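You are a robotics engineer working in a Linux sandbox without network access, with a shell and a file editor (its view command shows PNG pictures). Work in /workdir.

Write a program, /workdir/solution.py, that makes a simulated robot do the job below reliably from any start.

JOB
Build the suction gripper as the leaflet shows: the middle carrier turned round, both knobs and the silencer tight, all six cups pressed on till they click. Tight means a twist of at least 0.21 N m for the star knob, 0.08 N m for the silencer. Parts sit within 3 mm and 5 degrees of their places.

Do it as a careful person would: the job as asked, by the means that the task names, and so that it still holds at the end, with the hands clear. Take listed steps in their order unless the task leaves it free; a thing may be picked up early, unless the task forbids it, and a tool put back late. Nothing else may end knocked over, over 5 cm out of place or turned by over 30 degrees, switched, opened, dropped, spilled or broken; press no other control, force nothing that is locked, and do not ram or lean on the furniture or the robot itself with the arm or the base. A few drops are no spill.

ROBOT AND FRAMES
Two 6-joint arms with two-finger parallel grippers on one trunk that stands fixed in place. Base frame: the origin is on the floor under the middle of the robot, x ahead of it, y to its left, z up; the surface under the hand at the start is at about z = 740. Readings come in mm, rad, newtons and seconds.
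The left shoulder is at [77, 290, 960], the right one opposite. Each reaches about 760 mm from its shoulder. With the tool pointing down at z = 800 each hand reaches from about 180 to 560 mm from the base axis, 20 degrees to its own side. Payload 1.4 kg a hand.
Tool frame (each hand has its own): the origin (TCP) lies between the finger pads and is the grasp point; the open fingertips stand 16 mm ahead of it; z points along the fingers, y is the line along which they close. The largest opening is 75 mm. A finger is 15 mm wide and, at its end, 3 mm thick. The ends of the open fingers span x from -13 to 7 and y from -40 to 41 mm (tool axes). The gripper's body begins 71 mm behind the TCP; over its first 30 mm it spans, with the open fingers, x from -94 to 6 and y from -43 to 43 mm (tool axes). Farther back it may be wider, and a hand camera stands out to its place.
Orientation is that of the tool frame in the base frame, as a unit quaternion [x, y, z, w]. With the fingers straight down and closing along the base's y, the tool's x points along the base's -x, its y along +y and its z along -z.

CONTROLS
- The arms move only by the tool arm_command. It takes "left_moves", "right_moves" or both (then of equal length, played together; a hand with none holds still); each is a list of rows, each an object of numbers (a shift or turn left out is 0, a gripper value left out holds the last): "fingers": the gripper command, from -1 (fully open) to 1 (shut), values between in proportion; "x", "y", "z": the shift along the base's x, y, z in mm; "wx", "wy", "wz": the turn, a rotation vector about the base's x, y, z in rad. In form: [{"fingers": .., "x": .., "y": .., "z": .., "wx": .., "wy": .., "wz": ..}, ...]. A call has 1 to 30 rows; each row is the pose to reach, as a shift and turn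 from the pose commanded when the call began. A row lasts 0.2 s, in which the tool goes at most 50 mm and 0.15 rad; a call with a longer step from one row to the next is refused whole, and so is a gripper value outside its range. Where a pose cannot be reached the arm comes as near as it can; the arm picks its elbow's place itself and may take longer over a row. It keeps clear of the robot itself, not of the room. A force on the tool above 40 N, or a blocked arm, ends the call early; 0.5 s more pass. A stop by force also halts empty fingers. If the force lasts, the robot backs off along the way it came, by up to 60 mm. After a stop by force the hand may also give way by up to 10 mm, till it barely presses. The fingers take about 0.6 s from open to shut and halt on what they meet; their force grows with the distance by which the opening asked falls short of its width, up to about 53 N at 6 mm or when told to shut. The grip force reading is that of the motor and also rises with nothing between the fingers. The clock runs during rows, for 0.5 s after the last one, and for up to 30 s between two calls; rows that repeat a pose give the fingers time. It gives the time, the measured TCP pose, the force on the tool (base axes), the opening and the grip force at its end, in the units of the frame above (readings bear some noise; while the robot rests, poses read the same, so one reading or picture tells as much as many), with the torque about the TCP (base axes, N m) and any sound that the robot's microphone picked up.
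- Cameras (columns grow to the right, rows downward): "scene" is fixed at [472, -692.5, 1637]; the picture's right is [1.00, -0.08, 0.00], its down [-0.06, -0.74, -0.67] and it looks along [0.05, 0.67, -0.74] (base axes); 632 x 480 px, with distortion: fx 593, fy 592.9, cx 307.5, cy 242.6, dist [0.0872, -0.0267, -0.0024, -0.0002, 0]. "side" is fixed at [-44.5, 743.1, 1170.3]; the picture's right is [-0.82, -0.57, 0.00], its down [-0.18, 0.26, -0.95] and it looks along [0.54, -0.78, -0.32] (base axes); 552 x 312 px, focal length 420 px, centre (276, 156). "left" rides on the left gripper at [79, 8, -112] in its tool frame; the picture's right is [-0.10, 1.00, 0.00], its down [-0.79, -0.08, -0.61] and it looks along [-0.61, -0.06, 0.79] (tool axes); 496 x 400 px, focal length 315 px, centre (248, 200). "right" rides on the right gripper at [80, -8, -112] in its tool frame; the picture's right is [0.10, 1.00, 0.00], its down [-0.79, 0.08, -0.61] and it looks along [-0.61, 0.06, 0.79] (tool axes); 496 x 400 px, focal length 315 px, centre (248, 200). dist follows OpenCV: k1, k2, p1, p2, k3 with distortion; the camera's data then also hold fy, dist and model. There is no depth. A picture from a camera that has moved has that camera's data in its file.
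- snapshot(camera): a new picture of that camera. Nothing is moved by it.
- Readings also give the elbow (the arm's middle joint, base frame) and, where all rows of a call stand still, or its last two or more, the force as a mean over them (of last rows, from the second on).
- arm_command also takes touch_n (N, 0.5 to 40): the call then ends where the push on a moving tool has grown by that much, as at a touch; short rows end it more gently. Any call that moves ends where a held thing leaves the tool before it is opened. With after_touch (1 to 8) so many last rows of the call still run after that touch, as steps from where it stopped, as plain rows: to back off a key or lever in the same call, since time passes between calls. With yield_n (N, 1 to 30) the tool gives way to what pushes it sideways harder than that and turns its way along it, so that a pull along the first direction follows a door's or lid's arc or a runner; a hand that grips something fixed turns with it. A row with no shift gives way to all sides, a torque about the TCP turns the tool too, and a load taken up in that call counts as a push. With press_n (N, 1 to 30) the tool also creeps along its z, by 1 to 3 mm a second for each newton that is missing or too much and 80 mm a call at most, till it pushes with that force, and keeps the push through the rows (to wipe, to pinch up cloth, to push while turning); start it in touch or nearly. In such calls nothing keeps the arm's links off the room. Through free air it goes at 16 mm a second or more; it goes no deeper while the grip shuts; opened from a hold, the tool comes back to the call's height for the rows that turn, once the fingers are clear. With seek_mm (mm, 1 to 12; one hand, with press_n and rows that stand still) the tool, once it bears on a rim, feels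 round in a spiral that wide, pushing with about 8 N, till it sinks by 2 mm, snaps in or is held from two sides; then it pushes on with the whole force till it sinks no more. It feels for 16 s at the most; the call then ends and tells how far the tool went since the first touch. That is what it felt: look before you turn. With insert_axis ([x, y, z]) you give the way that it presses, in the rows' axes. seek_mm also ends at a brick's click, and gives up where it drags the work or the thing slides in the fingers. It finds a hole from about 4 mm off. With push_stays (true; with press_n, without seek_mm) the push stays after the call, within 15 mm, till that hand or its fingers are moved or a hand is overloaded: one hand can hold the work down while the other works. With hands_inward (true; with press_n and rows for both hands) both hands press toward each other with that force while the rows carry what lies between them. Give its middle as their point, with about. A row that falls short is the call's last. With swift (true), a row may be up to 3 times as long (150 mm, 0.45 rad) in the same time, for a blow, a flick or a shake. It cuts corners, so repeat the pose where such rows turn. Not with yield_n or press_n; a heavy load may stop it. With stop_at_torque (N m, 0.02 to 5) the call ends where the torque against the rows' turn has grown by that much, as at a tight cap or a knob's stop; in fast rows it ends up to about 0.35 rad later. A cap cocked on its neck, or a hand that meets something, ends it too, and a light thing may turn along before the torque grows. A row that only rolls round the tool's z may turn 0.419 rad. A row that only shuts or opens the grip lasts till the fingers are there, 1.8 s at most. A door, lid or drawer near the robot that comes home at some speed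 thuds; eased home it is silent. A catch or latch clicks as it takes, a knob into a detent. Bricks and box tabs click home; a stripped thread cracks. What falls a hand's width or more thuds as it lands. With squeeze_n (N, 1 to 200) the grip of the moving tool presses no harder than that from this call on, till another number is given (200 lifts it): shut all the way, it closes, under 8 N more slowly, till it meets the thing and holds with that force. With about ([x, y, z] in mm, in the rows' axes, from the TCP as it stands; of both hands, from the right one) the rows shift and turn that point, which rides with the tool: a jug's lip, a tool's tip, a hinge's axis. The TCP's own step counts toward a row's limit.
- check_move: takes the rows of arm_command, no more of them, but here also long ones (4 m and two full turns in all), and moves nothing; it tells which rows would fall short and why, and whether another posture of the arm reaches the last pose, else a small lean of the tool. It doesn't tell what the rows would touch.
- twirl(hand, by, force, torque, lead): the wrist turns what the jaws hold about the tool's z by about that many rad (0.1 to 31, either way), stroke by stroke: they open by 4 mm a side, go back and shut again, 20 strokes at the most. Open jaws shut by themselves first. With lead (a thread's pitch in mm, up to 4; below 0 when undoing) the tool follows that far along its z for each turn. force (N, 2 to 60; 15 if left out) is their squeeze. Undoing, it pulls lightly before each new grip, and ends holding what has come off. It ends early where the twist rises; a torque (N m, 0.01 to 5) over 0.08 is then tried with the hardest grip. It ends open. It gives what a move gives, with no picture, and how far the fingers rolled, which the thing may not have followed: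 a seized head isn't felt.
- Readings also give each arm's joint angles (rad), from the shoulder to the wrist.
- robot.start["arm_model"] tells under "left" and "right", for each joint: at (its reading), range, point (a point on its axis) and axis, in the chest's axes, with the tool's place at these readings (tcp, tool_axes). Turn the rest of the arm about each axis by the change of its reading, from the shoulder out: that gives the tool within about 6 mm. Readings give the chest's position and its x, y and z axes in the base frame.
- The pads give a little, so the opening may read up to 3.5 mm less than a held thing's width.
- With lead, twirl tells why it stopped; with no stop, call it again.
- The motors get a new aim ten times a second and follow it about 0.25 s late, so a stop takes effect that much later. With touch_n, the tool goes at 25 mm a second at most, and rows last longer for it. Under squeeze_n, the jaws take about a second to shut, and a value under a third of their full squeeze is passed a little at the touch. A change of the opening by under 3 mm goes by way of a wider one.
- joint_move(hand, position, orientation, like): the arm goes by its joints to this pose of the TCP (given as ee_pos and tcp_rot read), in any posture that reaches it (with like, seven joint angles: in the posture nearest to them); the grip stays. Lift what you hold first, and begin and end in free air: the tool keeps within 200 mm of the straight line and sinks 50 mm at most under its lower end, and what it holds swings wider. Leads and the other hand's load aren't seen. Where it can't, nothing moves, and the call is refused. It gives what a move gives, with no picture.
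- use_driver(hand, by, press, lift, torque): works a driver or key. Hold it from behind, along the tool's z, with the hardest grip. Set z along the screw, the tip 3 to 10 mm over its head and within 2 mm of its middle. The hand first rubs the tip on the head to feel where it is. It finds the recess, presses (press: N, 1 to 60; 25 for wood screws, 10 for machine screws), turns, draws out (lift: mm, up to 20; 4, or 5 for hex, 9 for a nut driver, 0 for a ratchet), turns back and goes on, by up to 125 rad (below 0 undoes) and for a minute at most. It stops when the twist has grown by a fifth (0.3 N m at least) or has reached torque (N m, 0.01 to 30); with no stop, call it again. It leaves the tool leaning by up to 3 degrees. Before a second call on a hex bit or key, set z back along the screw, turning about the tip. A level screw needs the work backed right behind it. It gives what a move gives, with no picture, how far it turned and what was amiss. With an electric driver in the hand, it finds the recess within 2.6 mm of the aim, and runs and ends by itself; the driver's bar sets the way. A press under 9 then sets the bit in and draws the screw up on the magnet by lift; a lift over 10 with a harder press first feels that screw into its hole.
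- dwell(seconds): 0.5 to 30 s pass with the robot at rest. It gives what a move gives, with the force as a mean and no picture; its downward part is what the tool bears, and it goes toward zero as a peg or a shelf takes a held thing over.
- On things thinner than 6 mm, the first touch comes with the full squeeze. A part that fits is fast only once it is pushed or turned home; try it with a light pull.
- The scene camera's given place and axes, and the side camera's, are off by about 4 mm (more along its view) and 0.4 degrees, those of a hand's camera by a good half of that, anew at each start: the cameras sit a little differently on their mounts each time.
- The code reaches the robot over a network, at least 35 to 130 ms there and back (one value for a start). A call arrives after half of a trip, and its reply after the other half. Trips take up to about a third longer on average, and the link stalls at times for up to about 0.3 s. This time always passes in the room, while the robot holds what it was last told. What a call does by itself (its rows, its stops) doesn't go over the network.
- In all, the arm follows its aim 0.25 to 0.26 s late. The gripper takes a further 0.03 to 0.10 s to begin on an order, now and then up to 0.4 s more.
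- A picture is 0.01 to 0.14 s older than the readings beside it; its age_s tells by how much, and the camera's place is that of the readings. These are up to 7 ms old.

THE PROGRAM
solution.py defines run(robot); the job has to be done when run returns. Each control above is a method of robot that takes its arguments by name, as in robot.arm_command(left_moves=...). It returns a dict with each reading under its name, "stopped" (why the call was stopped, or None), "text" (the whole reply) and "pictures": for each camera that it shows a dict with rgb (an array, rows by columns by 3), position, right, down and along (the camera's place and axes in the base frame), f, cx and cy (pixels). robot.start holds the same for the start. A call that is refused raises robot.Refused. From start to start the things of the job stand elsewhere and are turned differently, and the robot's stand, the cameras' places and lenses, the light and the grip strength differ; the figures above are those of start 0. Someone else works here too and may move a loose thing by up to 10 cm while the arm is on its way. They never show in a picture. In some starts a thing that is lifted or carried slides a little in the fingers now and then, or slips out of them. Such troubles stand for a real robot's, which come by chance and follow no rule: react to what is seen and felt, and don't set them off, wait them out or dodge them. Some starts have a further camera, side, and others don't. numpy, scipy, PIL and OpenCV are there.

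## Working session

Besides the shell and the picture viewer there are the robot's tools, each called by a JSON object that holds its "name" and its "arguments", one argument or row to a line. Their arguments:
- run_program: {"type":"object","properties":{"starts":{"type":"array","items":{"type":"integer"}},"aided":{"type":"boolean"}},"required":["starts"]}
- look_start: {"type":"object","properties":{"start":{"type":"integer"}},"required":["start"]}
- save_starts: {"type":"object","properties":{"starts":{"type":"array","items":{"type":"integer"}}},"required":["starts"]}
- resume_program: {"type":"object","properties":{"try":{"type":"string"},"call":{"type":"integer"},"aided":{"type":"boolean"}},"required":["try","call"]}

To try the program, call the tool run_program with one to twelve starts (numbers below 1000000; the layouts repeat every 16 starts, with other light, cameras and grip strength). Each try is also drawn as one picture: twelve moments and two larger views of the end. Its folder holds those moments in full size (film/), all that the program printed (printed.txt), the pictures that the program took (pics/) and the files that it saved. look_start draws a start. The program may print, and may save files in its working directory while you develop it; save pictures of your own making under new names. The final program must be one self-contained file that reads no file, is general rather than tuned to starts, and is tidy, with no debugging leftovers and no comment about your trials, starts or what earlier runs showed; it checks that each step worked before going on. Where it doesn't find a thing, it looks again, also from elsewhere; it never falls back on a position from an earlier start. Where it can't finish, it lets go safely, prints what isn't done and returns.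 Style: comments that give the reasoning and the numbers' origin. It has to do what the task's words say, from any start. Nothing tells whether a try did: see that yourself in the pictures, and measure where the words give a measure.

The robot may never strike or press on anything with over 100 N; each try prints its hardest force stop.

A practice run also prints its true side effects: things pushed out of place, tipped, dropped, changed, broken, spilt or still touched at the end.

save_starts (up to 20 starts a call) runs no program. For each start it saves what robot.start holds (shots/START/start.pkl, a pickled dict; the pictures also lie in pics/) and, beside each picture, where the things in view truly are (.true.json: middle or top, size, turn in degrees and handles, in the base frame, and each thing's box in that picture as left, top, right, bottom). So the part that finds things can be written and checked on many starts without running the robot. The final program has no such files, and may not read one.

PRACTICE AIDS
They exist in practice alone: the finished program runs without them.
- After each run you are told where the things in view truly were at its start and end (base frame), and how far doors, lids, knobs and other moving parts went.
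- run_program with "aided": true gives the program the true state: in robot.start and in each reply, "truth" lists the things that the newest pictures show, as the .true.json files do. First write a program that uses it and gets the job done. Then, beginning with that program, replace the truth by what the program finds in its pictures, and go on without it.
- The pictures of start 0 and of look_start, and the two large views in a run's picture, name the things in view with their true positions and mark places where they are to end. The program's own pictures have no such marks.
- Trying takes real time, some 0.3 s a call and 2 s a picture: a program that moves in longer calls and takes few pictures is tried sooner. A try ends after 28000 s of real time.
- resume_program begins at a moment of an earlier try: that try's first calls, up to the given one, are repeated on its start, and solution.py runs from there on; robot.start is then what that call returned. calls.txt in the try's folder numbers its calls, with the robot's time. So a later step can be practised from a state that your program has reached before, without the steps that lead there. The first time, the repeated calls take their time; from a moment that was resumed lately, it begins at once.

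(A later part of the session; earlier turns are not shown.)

View /workdir/v/a.png

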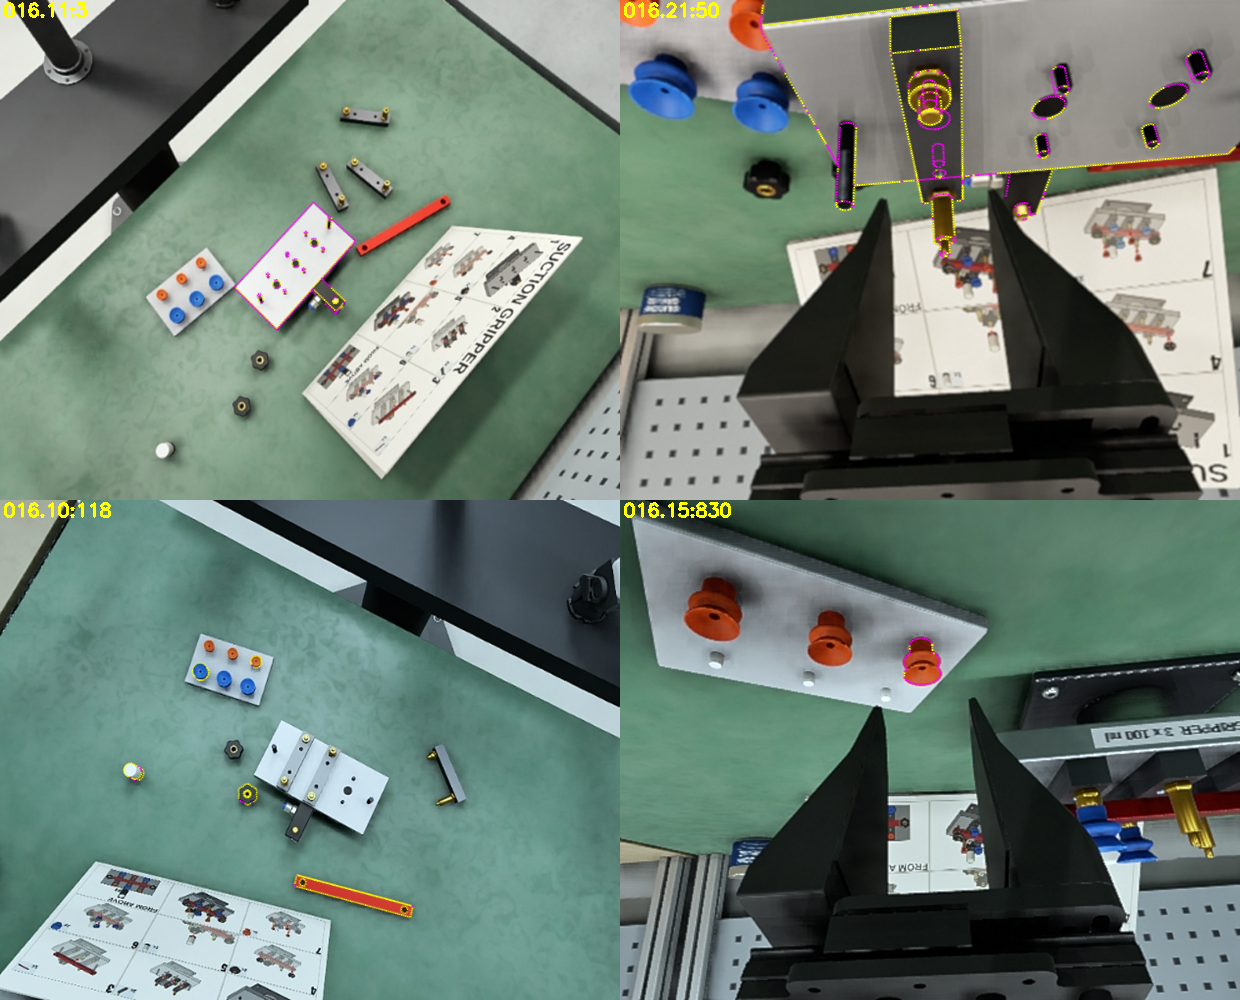

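```bash
cd /workdir; ls; wc -l src/*; cat src/m0_head.py src/m1_shapes.py
```

```text
L.py
a1.py
a2.py
a3.py
a4.py
b1.py
b2.py
b3.py
b4.py
ba.pkl
ba.py
ba0.py
ba2.py
base0.py
bfit.pkl
body.py
body2.py
build.py
c1.py
c2.py
c3.py
c4.py
d1.py
d2.py
d3.py
ds.pkl
ds.py
dv.py
e1.py
e2.py
e3.py
e4.py
ed.py
f1.py
geo.json
geo.py
k1.pkl
k1.py
k2.py
k3.py
k4.py
k5.py
k6.pkl
k6.py
k7.py
k8.py
kdata.pkl
kin.py
l1.py
l2.py
l3.py
mont.py
p1.py
p2.py
p3.py
p4.py
p5.py
pf.py
pf2.py
pfit.pkl
pics
q1.py
q2.py
q3.py
q4.py
r1.py
r2.py
r3.py
runs
s1.py
s2.py
s3.py
sh.py
shots
show.py
sl.py
solution.py
src
src_old1
src_old2
src_old3
start0
t1.py
t10.py
t2.py
t3.py
t4.py
t5.py
t6.py
t7.py
t8.py
t9.py
v
vis.py
z1.py
z2.py
z3.py
zoom.py
   43 src/a_kin.py
  100 src/m0_head.py
  187 src/m1_shapes.py
  189 src/m2_view.py
   59 src/m3_find.py
  266 src/m4_arm.py
  110 src/m5_bench.py
  193 src/m6_plan.py
  231 src/m7_work.py
  238 src/m8_job.py
   45 src/x_arm.py
   87 src/z_dev.py
 1748 total
"""Builds the suction gripper of the leaflet: carriers, clamp bar, star knobs, silencer and cups.

The arms are soft and their readings are off by several degrees, so nothing is placed by readings alone.
Outline models of the parts are fitted to the hand cameras' pictures, the bolted-down base serves as the
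calibration target, and the last millimetre of each joint is found by touch.

Lengths are in mm, angles in rad, forces in N. A pose is a 4 x 4 matrix.
"""
import itertools

import cv2
import numpy as np
from scipy.spatial.transform import Rotation

DEG = np.pi / 180
UP = np.array([0., 0., 1.])


# ---------------------------------------------------------------- poses

def rot(axis, angle):
    """Rotation about the x (0), y (1) or z (2) axis."""
    c, s = np.cos(angle), np.sin(angle)
    i, j = (axis + 1) % 3, (axis + 2) % 3
    R = np.eye(3)
    R[i, i], R[i, j], R[j, i], R[j, j] = c, -s, s, c
    return R


def frame(R=np.eye(3), p=(0, 0, 0)):
    T = np.eye(4)
    T[:3, :3], T[:3, 3] = R, p
    return T


def flat(x, y, z, yaw=0.):
    return frame(rot(2, yaw), (x, y, z))


def from_axes(axes, p):
    """Pose from three axes that are given with few decimals, so not quite square."""
    return frame(Rotation.from_matrix(np.transpose(axes)).as_matrix(), p)


def inv(T):
    return frame(T[:3, :3].T, -T[:3, :3].T @ T[:3, 3])


def apply(T, X):
    return np.asarray(X) @ T[:3, :3].T + T[:3, 3]


def moved(T, shift):
    return frame(T[:3, :3], T[:3, 3] + shift)


def nudge(T, d):
    """T shifted by d[:3] and turned about its own origin by the rotation vector d[3:]."""
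    return frame(Rotation.from_rotvec(d[3:]).as_matrix() @ T[:3, :3], T[:3, 3] + d[:3])


def gap(A, B):
    """The nudge that takes B to A."""
    return np.r_[A[:3, 3] - B[:3, 3], Rotation.from_matrix(A[:3, :3] @ B[:3, :3].T).as_rotvec()]


def yaw_of(T):
    return np.arctan2(T[1, 0] - T[0, 1], T[0, 0] + T[1, 1])


def turned(T, point, angle):
    """T turned about the vertical through the point."""
    return flat(*point, angle) @ moved(T, -point)


def heading_of(T):
    return np.arctan2(-T[0, 1], T[1, 1])


def wrap(angle, period=2 * np.pi):
    return (angle + period / 2) % period - period / 2


def norm(v):
    return np.linalg.norm(v, axis=-1)


def trust(mm, degrees, axes=np.eye(3)):
    """Information matrix of a pose that is known to so many mm and degrees (one number or one per axis)."""
    both = np.kron(np.eye(2), axes)
    return both @ np.diag(np.r_[np.ones(3) * mm, np.ones(3) * degrees * DEG] ** -2.) @ both.T


DOWN = np.diag([-1., 1., -1.])


def hand(heading=0., lean=0., side=0.):
    """Tool orientation: fingers down, leaning so that they point toward the heading, tilted to one side."""
    return rot(2, heading) @ rot(0, side) @ rot(1, -lean) @ DOWN


# ---------------------------------------------------------------- shapes

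def ring(x0, x1, y0, y1, z):
    return np.array([[x0, y0, z], [x1, y0, z], [x1, y1, z], [x0, y1, z]], float)


def box(x0, x1, y0, y1, z0, z1):
    return [(ring(x0, x1, y0, y1, z0), ring(x0, x1, y0, y1, z1))]


def lathe(x, y, *profile, n=24):
    """Cone frustums through the (radius, height) points of the profile; a radius may vary round the rim."""
    a = np.arange(n) * 2 * np.pi / n
    grow = np.cos(np.pi / n) ** -.67        # the polygon then has the circle's mean radius
    rings = [np.c_[x + r * grow * np.cos(a), y + r * grow * np.sin(a), np.full(n, z)] for r, z in profile]
    return [(lo, hi) for lo, hi in zip(rings, rings[1:]) if hi[0, 2] > lo[0, 2]]


def spot(x, y, r, z):
    """A circle drawn on a level face."""
    return lathe(x, y, (r, z), (r, z + .01))


def patch(a, b, c, d, step):
    """Points about a step apart on the quadrangle with the opposite sides a-b and c-d."""
    u, v = ((np.arange(n) + .5) / n for n in (int(norm(a - b) / step) + 1, int(norm(a - c) / step) + 1))
    u, v = u[:, None, None], v[None, :, None]
    return ((a * u + b * (1 - u)) * v + (c * u + d * (1 - u)) * (1 - v)).reshape(-1, 3)


class Shape:
    """A union of convex solids, each spanned by a lower and an upper ring of corners.

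    The solids are given by colour. Those named 'unseen' hide what is behind them and are in the way,
    but their edges are too faint or too rough to fit to; 'lines' have edges but no sure colour; a 'bevel' is
    rounded, so only its rim shows. Wires are bare edges. On a smooth shape the shading makes inner edges
    wander, so only its silhouette and its spots count.
    """
    FACES = 26      # 24 sides and two ends at most

    def __init__(self, wires=(), smooth=False, **coloured):
        self.solids = [solid for solids in coloured.values() for solid in solids]
        self.colours = [colour for colour, solids in coloured.items() for _ in solids]
        self.planes = np.zeros((len(self.solids), self.FACES, 4))
        self.planes[:, :, 3] = 1e9
        self.balls = np.zeros((len(self.solids), 4))
        self.smooth, self.samples = smooth, None
        corners, edges, k = [], [np.zeros((0, 5), int)], 0
        for s, (lo, hi) in enumerate(self.solids):
            n = len(lo)
            i, j, one = np.arange(n), (np.arange(n) + 1) % n, np.ones(n, int)
            both = np.vstack([lo, hi])
            middle = both.mean(0)
            N = np.vstack([np.cross(hi[j] - lo, hi - lo[j]), np.cross(lo, lo[j]).sum(0), np.cross(hi, hi[j]).sum(0)])
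            C = np.vstack([(lo + lo[j] + hi + hi[j]) / 4, lo.mean(0), hi.mean(0)])
            N *= (np.sign(((C - middle) * N).sum(1)) / norm(N))[:, None]
            self.planes[s, :n + 2] = np.c_[N, (N * C).sum(1)]
            self.balls[s] = np.r_[middle, norm(both - middle).max()]
            if self.colours[s] != 'unseen':
                # An edge is: two corners, the two faces that meet there, and whether it is a sharp one.
                thin, bevel = norm(hi[0] - lo[0]) < .02, self.colours[s] == 'bevel'
                f, sharp = self.FACES * s, one * (thin or not (smooth or bevel))
                edges.append(np.c_[k + n + i, k + n + j, f + i, (f + n + 1) * one, sharp])
                if not thin:
                    edges.append(np.c_[k + j, k + n + j, f + i, f + j, sharp * (n == 4)])
                if not (thin or bevel or any(np.array_equal(lo, top) for _, top in self.solids)):
                    edges.append(np.c_[k + i, k + j, f + i, (f + n) * one, sharp])
            corners.append(both)
            k += 2 * n
        for wire in wires:
            i, one = k + np.arange(len(wire) - 1), np.ones(len(wire) - 1, int)
            edges.append(np.c_[i, i + 1, -one, -one, one])
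            corners.append(wire)
            k += len(wire)
        self.corners, self.edges = np.vstack(corners), np.vstack(edges)
        self.half = np.ptp(self.corners, axis=0) / 2
        self.middle = self.corners.min(0) + self.half

    def skin(self):
        """Points at most 5 mm apart all over the surface, and the colour at each."""
        if self.samples is None:
            points, colours = [], []
            for (lo, hi), colour in zip(self.solids, self.colours):
                n = len(lo)
                quads = [(lo[i], lo[i - 1], hi[i], hi[i - 1]) for i in range(0, n, 1 + n // 20)]
                quads += [end[[0, n // 4, 3 * n // 4, n // 2]] for end in (lo, hi)]
                points.append(np.vstack([patch(*quad, 5.) for quad in quads]))
                colours += [colour] * len(points[-1])
            self.samples = np.vstack(points), np.array(colours)
        return self.samples

    def hides(self, eye, X, margin):
        """For each point, whether the shape (grown by the margin) cuts the line of sight to it."""
        length = norm(X - eye)
        ray, centre = (X - eye) / length[:, None], self.balls[:, :3] - eye
        along, radius = ray @ centre.T, self.balls[:, 3] + 2 * abs(margin)
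        i, s = np.nonzero((norm(centre) ** 2 - along ** 2 < radius ** 2) & (along - radius < length[:, None]))
        P = self.planes[s]
        slope = np.einsum('kfj,kj->kf', P[:, :, :3], ray[i])
        t = (P[:, :, 3] + margin - P[:, :, :3] @ eye) / np.where(abs(slope) < 1e-9, 1e-9, slope)
        enter, leave = np.where(slope < -1e-9, t, -1e9).max(1), np.where(slope < -1e-9, 1e9, t).min(1)
        hidden = np.zeros(len(X), bool)
        hidden[i[(enter < leave) & (enter < length[i]) & (leave > 0)]] = True
        return hidden

    def distance(self, X, most):
        """How far the nearest of the points stays outside the shape (never overrated), up to `most`."""
        X = X[(abs(X - self.middle) < self.half + most).all(1)]
        for (lo, hi), planes, ball in zip(self.solids, self.planes, self.balls):
            near = X[((X - ball[:3]) ** 2) @ np.ones(3) < (ball[3] + most) ** 2]
            if len(near):
                most = min(most, (planes[:len(lo) + 2, :3] @ near.T - planes[:len(lo) + 2, 3:]).max(0).min())
        return most


def joined(*parts):
    """One shape made of several, each given with its pose."""
    coloured = {}
    for shape, T in parts:
        for (lo, hi), colour in zip(shape.solids, shape.colours):
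            coloured.setdefault(colour, []).append((apply(T, lo), apply(T, hi)))
    return Shape(**coloured)


# All sizes below were measured on the parts in hand camera pictures, to about 0.3 mm.
# The base's frame lies on top of its plate, x toward the ejector; a part's frame lies under its middle.
TABLE, PLATE = 740., 800.           # heights of the mat and of the base's plate
SLOT, PIN, PIN_TOP = 50.6, 21., 10.8    # the pairs of pins stand at y = 0, +-SLOT and x = +-PIN
STUD, STUD_TOP = 90.2, 40.9
NIPPLE, NIPPLE_TOP = 97.5, 7.4
CARRIER_TOP, STEM = 16., 39.        # the tall stem stands at x = STEM, the short one opposite
BAR_TOP, BOARD_TOP = 12., 10.

POSTS = ([(x, y, 2.6, PIN_TOP) for y in (-SLOT, 0, SLOT) for x in (-PIN, PIN)]
         + [(0, y, 3.6, STUD_TOP) for y in (-STUD, STUD)])
BASE = Shape(
    pale=box(-52.3, 52.3, -105.5, 105.5, -18.6, -3.6),
    dark=box(52.3, 110.9, -12, 12, -23.3, -1) + [s for y in (-SLOT, 0, SLOT) for s in spot(0, y, 7.1, 0)]
    + [s for x, y, r, top in POSTS for s in lathe(x, y, (r, 0), (r, top - 1.1), n=12)],
    brass=lathe(NIPPLE, 0, (4.55, -1), (4.55, NIPPLE_TOP - 1)),
    bevel=[(ring(-52.3, 52.3, -105.5, 105.5, -3.6), ring(-51.15, 51.15, -104.35, 104.35, 0))]
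    + [s for x, y, r, top in POSTS + [(NIPPLE, 0, 4.55, NIPPLE_TOP)] for s in lathe(x, y, (r, top - 1.1), (r - 1.1, top), n=12)],
    unseen=box(-56, 56, -56, 56, TABLE - PLATE, -52) + box(-25, 25, -25, 25, -52, -18) + box(63, 83, -36, 0, -21, -3))
CARRIER = Shape(
    grey=box(-50, 50, -11, 11, 0, CARRIER_TOP) + spot(-PIN, 0, 3.1, CARRIER_TOP) + spot(PIN, 0, 3.1, CARRIER_TOP),
    brass=lathe(-STEM, 0, (6.75, 20), (6.75, 25.7), (3.5, 25.7), (3.5, 32.8), n=16)
    + lathe(STEM, 0, (5.15, 20), (5.15, 43.5), (2.3, 43.5), (2.3, 50.8), n=16),
    unseen=[s for x in (-STEM, STEM) for s in lathe(x, 0, (8.5, CARRIER_TOP), (8.5, 20), n=12)])
BAR = Shape(red=box(-103, 103, -9, 9, 0, BAR_TOP), lines=spot(-STUD, 0, 5.45, BAR_TOP) + spot(STUD, 0, 5.45, BAR_TOP))
FITTED_BAR = Shape(unseen=box(-104, 104, -10, 10, 0, BAR_TOP))      # it has 1.5 mm of play, so it is no landmark
STAR = np.tile([17., 15.8, 14.35, 15.8], 6)
KNOB = Shape(smooth=True, brass=spot(0, 0, 6.37, 22.7),
             dark=lathe(0, 0, (8.9, .5), (8.9, 9.55), (STAR, 9.55), (STAR, 21.6)) + spot(0, 0, 4.25, 22.71),
             bevel=lathe(0, 0, (STAR, 21.6), (STAR - .6, 22.)))
SILENCER = Shape(smooth=True, dark=lathe(0, 0, (11.48, -.1), (11.48, 9.87)) + spot(0, 0, 10.93, 9.87),
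                 pale=lathe(0, 0, (10.93, 9.87), (10.93, 43.43), (10.09, 44.58)))
LARGE_CUP = Shape(smooth=True, blue=lathe(
    0, 0, (7.46, .8), (7.46, 9.5), (12.8, 11.46), (13.48, 13.6), (9.74, 17.98), (13.61, 23.91)))
SMALL_CUP = Shape(smooth=True, orange=lathe(
    0, 0, (6.04, .58), (6.04, 8.45), (8.9, 10.35), (9.4, 11.66), (7.09, 15.24), (9.49, 19.04)))
BOARD_PIECE = Shape(unseen=lathe(0, 0, (34, -BOARD_TOP), (34, 0)))      # the part of the peg board under one cup
# The leaflet is an A3 sheet that leans back by 30 degrees; its frame lies in the middle of its lower edge.
LEAFLET = Shape(unseen=[(ring(0, 250, -210, 210, 0), ring(149, 150, -210, 210, 257))],
                wires=[np.array([[0, -210, 0], [0, 210, 0], [149, 210, 257], [149, -210, 257], [0, -210, 0.]])])

# The hand cameras in their tool frames, and the rim of a finger as they see it (y from the pad outward).
MOUNT = {side: from_axes([[-.097 * s, .9952, 0], [-.787, -.077 * s, -.612], [-.609, -.06 * s, .7908]], [79.5, 7.8 * s, -111.4])
         for side, s in (('left', 1), ('right', -1))}
FINGER_RIM = np.array([[5.78, 23.96, -51.66], [5.7, 7.69, -12.5], [5.54, 2.7, 15.62], [4.69, 0, 15.42],
                       [-7.12, -.34, 12.72], [-45.84, 1.36, -29.31]])
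# Cuts through a finger: z, the x of its back edge, its thickness. Its front edge runs straight at x = 5.7.
FINGER_CUTS = [(-66, -90, 24), (-52, -90, 24), (-40, -56, 17), (-12.5, -31, 7.7), (15.6, -5, 2.7)]
GRIPPERS = {}


def gripper(opening):
    """The hand in its tool frame: body, motor, camera and the two wedge-shaped fingers."""
    half = round(opening) / 2
    if half not in GRIPPERS:
        solids = box(-94, 6, -43, 43, -100, -62) + box(-74, -14, -30, 30, -190, -100) + box(70, 103, -19, 19, -137, -105)
        for side in (-1, 1):
            cuts = [ring(back, 5.7, side * half, side * (half + thick), z) for z, back, thick in FINGER_CUTS]
            solids += zip(cuts, cuts[1:])
        GRIPPERS[half] = Shape(unseen=solids[:2] + solids[3:]), Shape(unseen=solids)
    return GRIPPERS[half]
```

```bash
cd /workdir; cat src/m2_view.py src/m3_find.py
```

```text
# ---------------------------------------------------------------- pictures

MAT = np.array([96., 124., 105.])       # the mat's colour where the base's plate looks plain grey


class Fit:
    """A pose found in a picture: its information matrix, and how many of the outline's points lie on edges."""

    def __init__(self, pose, information=np.zeros((6, 6)), hits=0, points=0):
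        self.pose, self.information, self.hits, self.score = pose, information, hits, 0.
        self.share = hits / max(points, 1)
        self.merit = self.share * hits ** .3        # a good share counts for more the longer the outline is


class View:
    """A picture and the pose of its camera. `cover` lists (shape, pose) of what is known to block the sight."""
    PAD = 100

    def __init__(self, picture, pose=None, cover=()):
        self.rgb = picture['rgb']
        self.size = np.array(self.rgb.shape[1::-1])
        self.pose = from_axes([picture[k] for k in ('right', 'down', 'along')], picture['position']) if pose is None else pose
        self.f = np.array([picture['f'], picture.get('fy', picture['f'])])
        self.c = np.array([picture['cx'], picture['cy']]) - .5
        self.dist = np.array(picture.get('dist', np.zeros(5)), float)
        self.cover = list(cover)
        self.smooth = cv2.GaussianBlur(self.rgb.astype(np.float32), (0, 0), .6)
        self.gx, self.gy = cv2.Scharr(self.smooth, -1, 1, 0) / 32, cv2.Scharr(self.smooth, -1, 0, 1) / 32
        self.responses, self.masks = {}, None

    def project(self, X):
        P = apply(inv(self.pose), X)
        x, y = (P[..., i] / np.maximum(P[..., 2], 5.) for i in (0, 1))
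        k1, k2, p1, p2, k3 = self.dist
        r = np.minimum(x * x + y * y, 1.)
        return np.stack([x * k + 2 * p1 * x * y + p2 * (r + 2 * x * x),
                         y * k + 2 * p2 * x * y + p1 * (r + 2 * y * y)], -1) * self.f + self.c

    def on_level(self, pixel, z):
        """The point at height z that shows at this pixel."""
        K = np.array([[self.f[0], 0, self.c[0]], [0, self.f[1], self.c[1]], [0, 0, 1]])
        ray = self.pose[:3, :3] @ np.r_[cv2.undistortPoints(np.array([[pixel]], float), K, self.dist).ravel(), 1]
        return self.pose[:3, 3] + ray * (z - self.pose[2, 3]) / min(ray[2], -.01)

    def visible(self, shape, T, X, others, bare=False):
        """Which of the shape's points X show; `bare` asks as if the picture had no rim and nothing in front."""
        W, eye = apply(T, X), self.pose[:3, 3]
        uv = self.project(W)
        ok = (((uv > 3) & (uv < self.size - 4)).all(1) & (apply(inv(self.pose), W)[:, 2] > 20)) | bare
        blockers = [] if bare else [(s, U, 1.) for s, U in self.cover] + [(s, U, .3) for s, U in others]
        for blocker, U, margin in [(shape, T, -.08)] + blockers:
            ok[ok] = ~blocker.hides(apply(inv(U), eye), apply(inv(U), W[ok]), margin)
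        return ok

    def outline(self, shape, T, others, spacing=2., bare=False):
        """Visible points on the shape's rims and sharp edges, some pixels apart, and the edges' directions."""
        planes, eye = shape.planes.reshape(-1, 4), apply(inv(T), self.pose[:3, 3])
        front = np.r_[planes[:, :3] @ eye > planes[:, 3], True]
        a, b, f, g, sharp = shape.edges.T
        keep = (front[f] != front[g]) | (front[f] & (sharp > 0))
        A, B = shape.corners[a[keep]], shape.corners[b[keep]]
        length = np.minimum(norm(self.project(apply(T, A)) - self.project(apply(T, B))), 900) + 1e-9
        end = np.cumsum(length)
        along = np.arange(spacing / 2, end[-1], spacing)
        e = np.searchsorted(end, along)
        X = B[e] + (A - B)[e] * ((end[e] - along) / length[e])[:, None]
        ok = self.visible(shape, T, X, others, bare)
        if shape.smooth:
            ok[ok] = (sharp[keep][e[ok]] > 0) | ~shape.hides(eye, 2 * X[ok] - eye, -.08)
        D = (A - B)[e[ok]]
        return X[ok], D / norm(D)[:, None]

    def normals(self, T, X, D):
        uv = self.project(apply(T, X))
        t = self.project(apply(T, X + .1 * D)) - uv
        return uv, np.c_[t[:, 1], -t[:, 0]] / (norm(t)[:, None] + 1e-12)

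    def nearest_edges(self, uv, n, reach):
        """Along each normal: the offset and the contrast of the likeliest edge that runs the right way."""
        s = np.arange(-np.ceil(2 * reach) - 1, np.ceil(2 * reach) + 2) / 2
        line = (uv[:, None] + s[:, None] * n[:, None]).astype(np.float32)
        gx, gy = (cv2.remap(g, line, None, cv2.INTER_CUBIC) for g in (self.gx, self.gy))
        nx, ny = n[:, 0, None, None], n[:, 1, None, None]
        across, askew = norm(gx * nx + gy * ny), norm(gx * ny - gy * nx)
        before, here, after = across[:, :-2], across[:, 1:-1], across[:, 2:]
        peak = (here >= before) & (here > after) & (here > 4) & (askew[:, 1:-1] < .6 * here)    # grain stays under 4
        offset = s[1:-1] + peak * .25 * (before - after) / np.minimum(before + after - 2 * here, -1e-6)
        score = peak * np.sqrt(here) * np.exp(-1.5 * (offset / reach) ** 2)
        best = np.arange(len(uv)), score.argmax(1)
        # Light bleeds over an edge, which shifts it toward its dark side: by 0.6 pixels between black and white.
        beside = uv[:, None] + (offset[best][:, None] + [-1.7, 1.7])[:, :, None] * n[:, None]
        a, b = (cv2.remap(self.smooth, beside.astype(np.float32), None, cv2.INTER_LINEAR) + 4).transpose(1, 0, 2)
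        bleed = .6 * ((b - a) ** 3 / (b + a)).sum(1) / (((b - a) ** 2).sum(1) + 1e-6)
        return offset[best] + bleed, here[best] * (score[best] > 0)

    def fit(self, shape, T, information, others=(), prior=None, reaches=(5, 4, 3, 2, 1.5, 1.5)):
        """Pulls the outline onto the picture's edges by robust least squares, with a prior on the pose."""
        prior = T if prior is None else prior
        for k, reach in enumerate(reaches):
            if k % 2 == 0:
                X, D = self.outline(shape, T, others)
                if len(X) < 8:
                    return Fit(T)
            uv, n = self.normals(T, X, D)
            offset, contrast = self.nearest_edges(uv, n, reach)
            goal = uv + offset[:, None] * n
            for _ in range(4):
                W = apply(T, X)
                P = apply(inv(self.pose), W)
                miss = ((goal - self.project(W)) * n).sum(1)
                m = n * self.f / P[:, 2:]
                pull = np.c_[m, -(m * P[:, :2]).sum(1) / P[:, 2]] @ self.pose[:3, :3].T
                J = np.c_[pull, np.cross(W - T[:3, 3], pull)]
                weight = contrast / (contrast + 15) / (1 + (miss / (.3 * reach)) ** 2) / .6 ** 2
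                H = J.T @ (J * weight[:, None])
                T = nudge(T, np.linalg.solve(H + information, J.T @ (weight * miss) + information @ gap(prior, T)))
        return Fit(T, H, int(((contrast > 0) & (abs(miss) < .8)).sum()), len(X))

    def response(self, slack):
        """For eight directions, how clear an edge lies within `slack` pixels of each pixel."""
        if slack not in self.responses:
            maps = []
            for angle in np.arange(8) * np.pi / 8:
                c, s = float(np.cos(angle)), float(np.sin(angle))
                m = np.maximum(norm(self.gx * c + self.gy * s) - norm(self.gx * s - self.gy * c) - 2, 0)
                m = cv2.dilate(m / (m + 12), cv2.getStructuringElement(cv2.MORPH_ELLIPSE, (2 * slack + 1,) * 2))
                maps.append(np.pad(cv2.GaussianBlur(m, (0, 0), 1 + slack / 3), self.PAD))
            self.responses[slack] = maps
        return self.responses[slack]

    def search(self, shape, guesses, reach, information, others=(), slack=3, keep=4, prior=None):
        """Slides each guess's outline over the picture by up to `reach` mm, then fits the best few."""
        reach = int(min(self.PAD, reach * self.f[0] / norm(apply(guesses[0], shape.middle) - self.pose[:3, 3])))
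        maps, stride, span, slid = self.response(slack), 1 + (slack > 1), 2 * reach + 1, []
        for T in guesses:
            X, D = self.outline(shape, T, others, spacing=max(2., slack + 1.))
            if len(X) < 8:
                continue
            uv, n = self.normals(T, X, D)
            ways = np.round(np.arctan2(n[:, 1], n[:, 0]) * 8 / np.pi).astype(int) % 8
            total = sum(maps[way][v:v + span:stride, u:u + span:stride]
                        for (u, v), way in zip(np.round(uv).astype(int) + self.PAD - reach, ways))
            pixels = np.array(np.unravel_index(total.argmax(), total.shape))[::-1] * stride - reach
            depth = apply(inv(self.pose) @ T, X.mean(0))[2]
            slid.append((total.max() / len(X) ** .8, moved(T, self.pose[:3, :2] @ (pixels / self.f * depth)), T))
        slid.sort(key=lambda s: -s[0])
        reaches = (2 * slack + 2, slack + 3, slack + 2, 3, 2, 2, 1.5, 1.5)
        fits = [self.fit(shape, T, information, others, guess if prior is None else prior, reaches) for _, T, guess in slid[:keep]]
        return max(fits, key=lambda f: f.merit, default=Fit(guesses[0]))

    def mask(self, colour):
        """Pixels of a colour, after the mat's green has been used to take out the camera's colour cast."""
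        if self.masks is None:
            h, s, v = cv2.split(cv2.cvtColor(self.smooth, cv2.COLOR_RGB2HSV))
            green = (h > 90) & (h < 195) & (s > .15) & (v > 50)
            mat = np.median(self.smooth[green], 0) if green.mean() > .02 else MAT
            even = (self.smooth * (MAT / mat)).astype(np.float32)
            h, s, v = cv2.split(cv2.cvtColor(even, cv2.COLOR_RGB2HSV))
            greenness = np.log(even + 3) @ [-.5, 1, -.5]        # 0.21 on the mat, 0 on grey
            grey = ((greenness < .11) & (s < .3)) | (v < 55)
            self.masks = dict(
                brass=(h > 28) & (h < 70) & (s > .27) & (v > 55),
                red=((h < 12) | (h > 335)) & (s > .45) & (v > 30),
                orange=(h > 4) & (h < 28) & (s > .45) & (v > 50),
                blue=(h > 200) & (h < 240) & (s > .45) & (v > 40),
                grey=grey, pale=grey & (v > 115), dark=grey & (v < 150))
        return self.masks[colour]

    def paint(self, shape, T, others=(), quick=False):
        """How well the picture has the shape's colours where it should, from 0 to 1."""
        X, colours = (a[::3 if quick else 1] for a in shape.skin())
        ok = ~np.isin(colours, ('unseen', 'lines', 'bevel'))
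        ok[ok] = self.visible(shape, T, X[ok], others)
        u, v = np.round(self.project(apply(T, X[ok]))).astype(int).T
        agree = [self.mask(c)[v, u][colours[ok] == c] for c in set(colours[ok])]
        weights = [len(a) ** .5 for a in agree]
        return np.average([a.mean() for a in agree], weights=weights) if agree else 0.

    def blobs(self, colour, z, smallest, largest):
        """The middles (pixels) of the patches of a colour whose area in mm2, at height z, lies in the range."""
        _, _, stats, middles = cv2.connectedComponentsWithStats(self.mask(colour).astype(np.uint8))
        found = []
        for pixels, middle in zip(stats[1:, cv2.CC_STAT_AREA], middles[1:]):
            point = self.on_level(middle, z)
            if pixels > 2 and smallest < pixels * (apply(inv(self.pose), point)[2] / self.f[0]) ** 2 < largest:
                found.append(middle)
        return found


# ---------------------------------------------------------------- finding parts

class Kind:
    """What is known of a sort of part.

    marks:  (colour, point) of the patches that give it away in a picture
    period: the turn about its z after which it looks the same; 0 for a round part
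    width:  what the fingers span when they hold it
    grip:   the height at which the pads' middle belongs; the fingertips reach 8.5 mm lower
    level:  the height that it stands on
    """

    def __init__(self, name, count, shape, marks, period, width, grip, level=TABLE):
        self.name, self.count, self.shape, self.marks = name, count, shape, marks
        self.period, self.width, self.grip, self.level = period, width, grip, level
        self.round, self.opening = period < np.pi, width + 14       # 7 mm to spare on each side


CARRIERS = Kind('cup carrier', 3, CARRIER, [('brass', (STEM, 0, 33)), ('brass', (-STEM, 0, 25))], 2 * np.pi, 22, 11.5)
BARS = Kind('clamp bar', 1, BAR, [('red', (x, 0, 8)) for x in (0, -40, 40)], np.pi, 18, 10.5)
KNOBS = Kind('star knob', 2, KNOB, [('dark', (0, 0, 15)), ('brass', (0, 0, 22))], np.pi / 3, 34, 15)
SILENCERS = Kind('silencer', 1, SILENCER, [('pale', (0, 0, 29))], 0, 22.4, 34)
LARGE_CUPS = Kind('large suction cup', 3, LARGE_CUP, [('blue', (0, 0, 16))], 0, 27, 16, TABLE + BOARD_TOP)
SMALL_CUPS = Kind('small suction cup', 3, SMALL_CUP, [('orange', (0, 0, 12))], 0, 18.6, 13, TABLE + BOARD_TOP)
CUPS = LARGE_CUPS, SMALL_CUPS
KINDS = [BARS, CARRIERS, LARGE_CUPS, SMALL_CUPS, KNOBS, SILENCERS]
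AREAS = dict(brass=(15, 700), red=(500, 9000), dark=(400, 3000), pale=(400, 2200), blue=(200, 1400), orange=(80, 800))


def judged(view, shape, fit, others):
    """Gives the fit its score: edges and colours have to agree, and a fair part of the thing has to show."""
    whole = len(view.outline(shape, fit.pose, (), bare=True)[0])
    fit.score = fit.share * view.paint(shape, fit.pose, others) * min(1., fit.hits / max(.35 * whole, 30))
    return fit


def detect(view, kind, others, z_error):
    """Every part of this kind that the picture shows, the clearest first."""
    found = []
    yaws = np.arange(0, kind.period - .01, min(15 * DEG, kind.period / (4 if kind.round else 36))) if kind.period else [0]
    for colour in sorted({c for c, _ in kind.marks}):
        marks = [np.array(p, float) for c, p in kind.marks if c == colour]
        for pixel in view.blobs(colour, kind.level + marks[0][2], *AREAS[colour]):
            spots = [view.on_level(pixel, kind.level + mark[2]) for mark in marks]
            if not (250 < spots[0][0] < 800 and abs(spots[0][1]) < 520):
                continue
            guesses = [flat(*(at - rot(2, yaw) @ mark), yaw) for at, mark in zip(spots, marks) for yaw in yaws]
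            paints = np.array([view.paint(kind.shape, T, quick=True) for T in guesses])
            best = [guesses[i] for i in np.argsort(-paints)[:4] if paints[i] > .3]
            if best:
                fit = view.search(kind.shape, best, 10., trust((20, 20, z_error), (.3, .3, 20)), others, slack=1)
                found.append(judged(view, kind.shape, fit, others))
    kept = []
    for fit in sorted(found, key=lambda f: -f.score):
        if fit.score > .4 and all(norm(fit.pose[:3, 3] - other.pose[:3, 3]) > kind.width for other in kept):
            kept.append(fit)
    return kept
```

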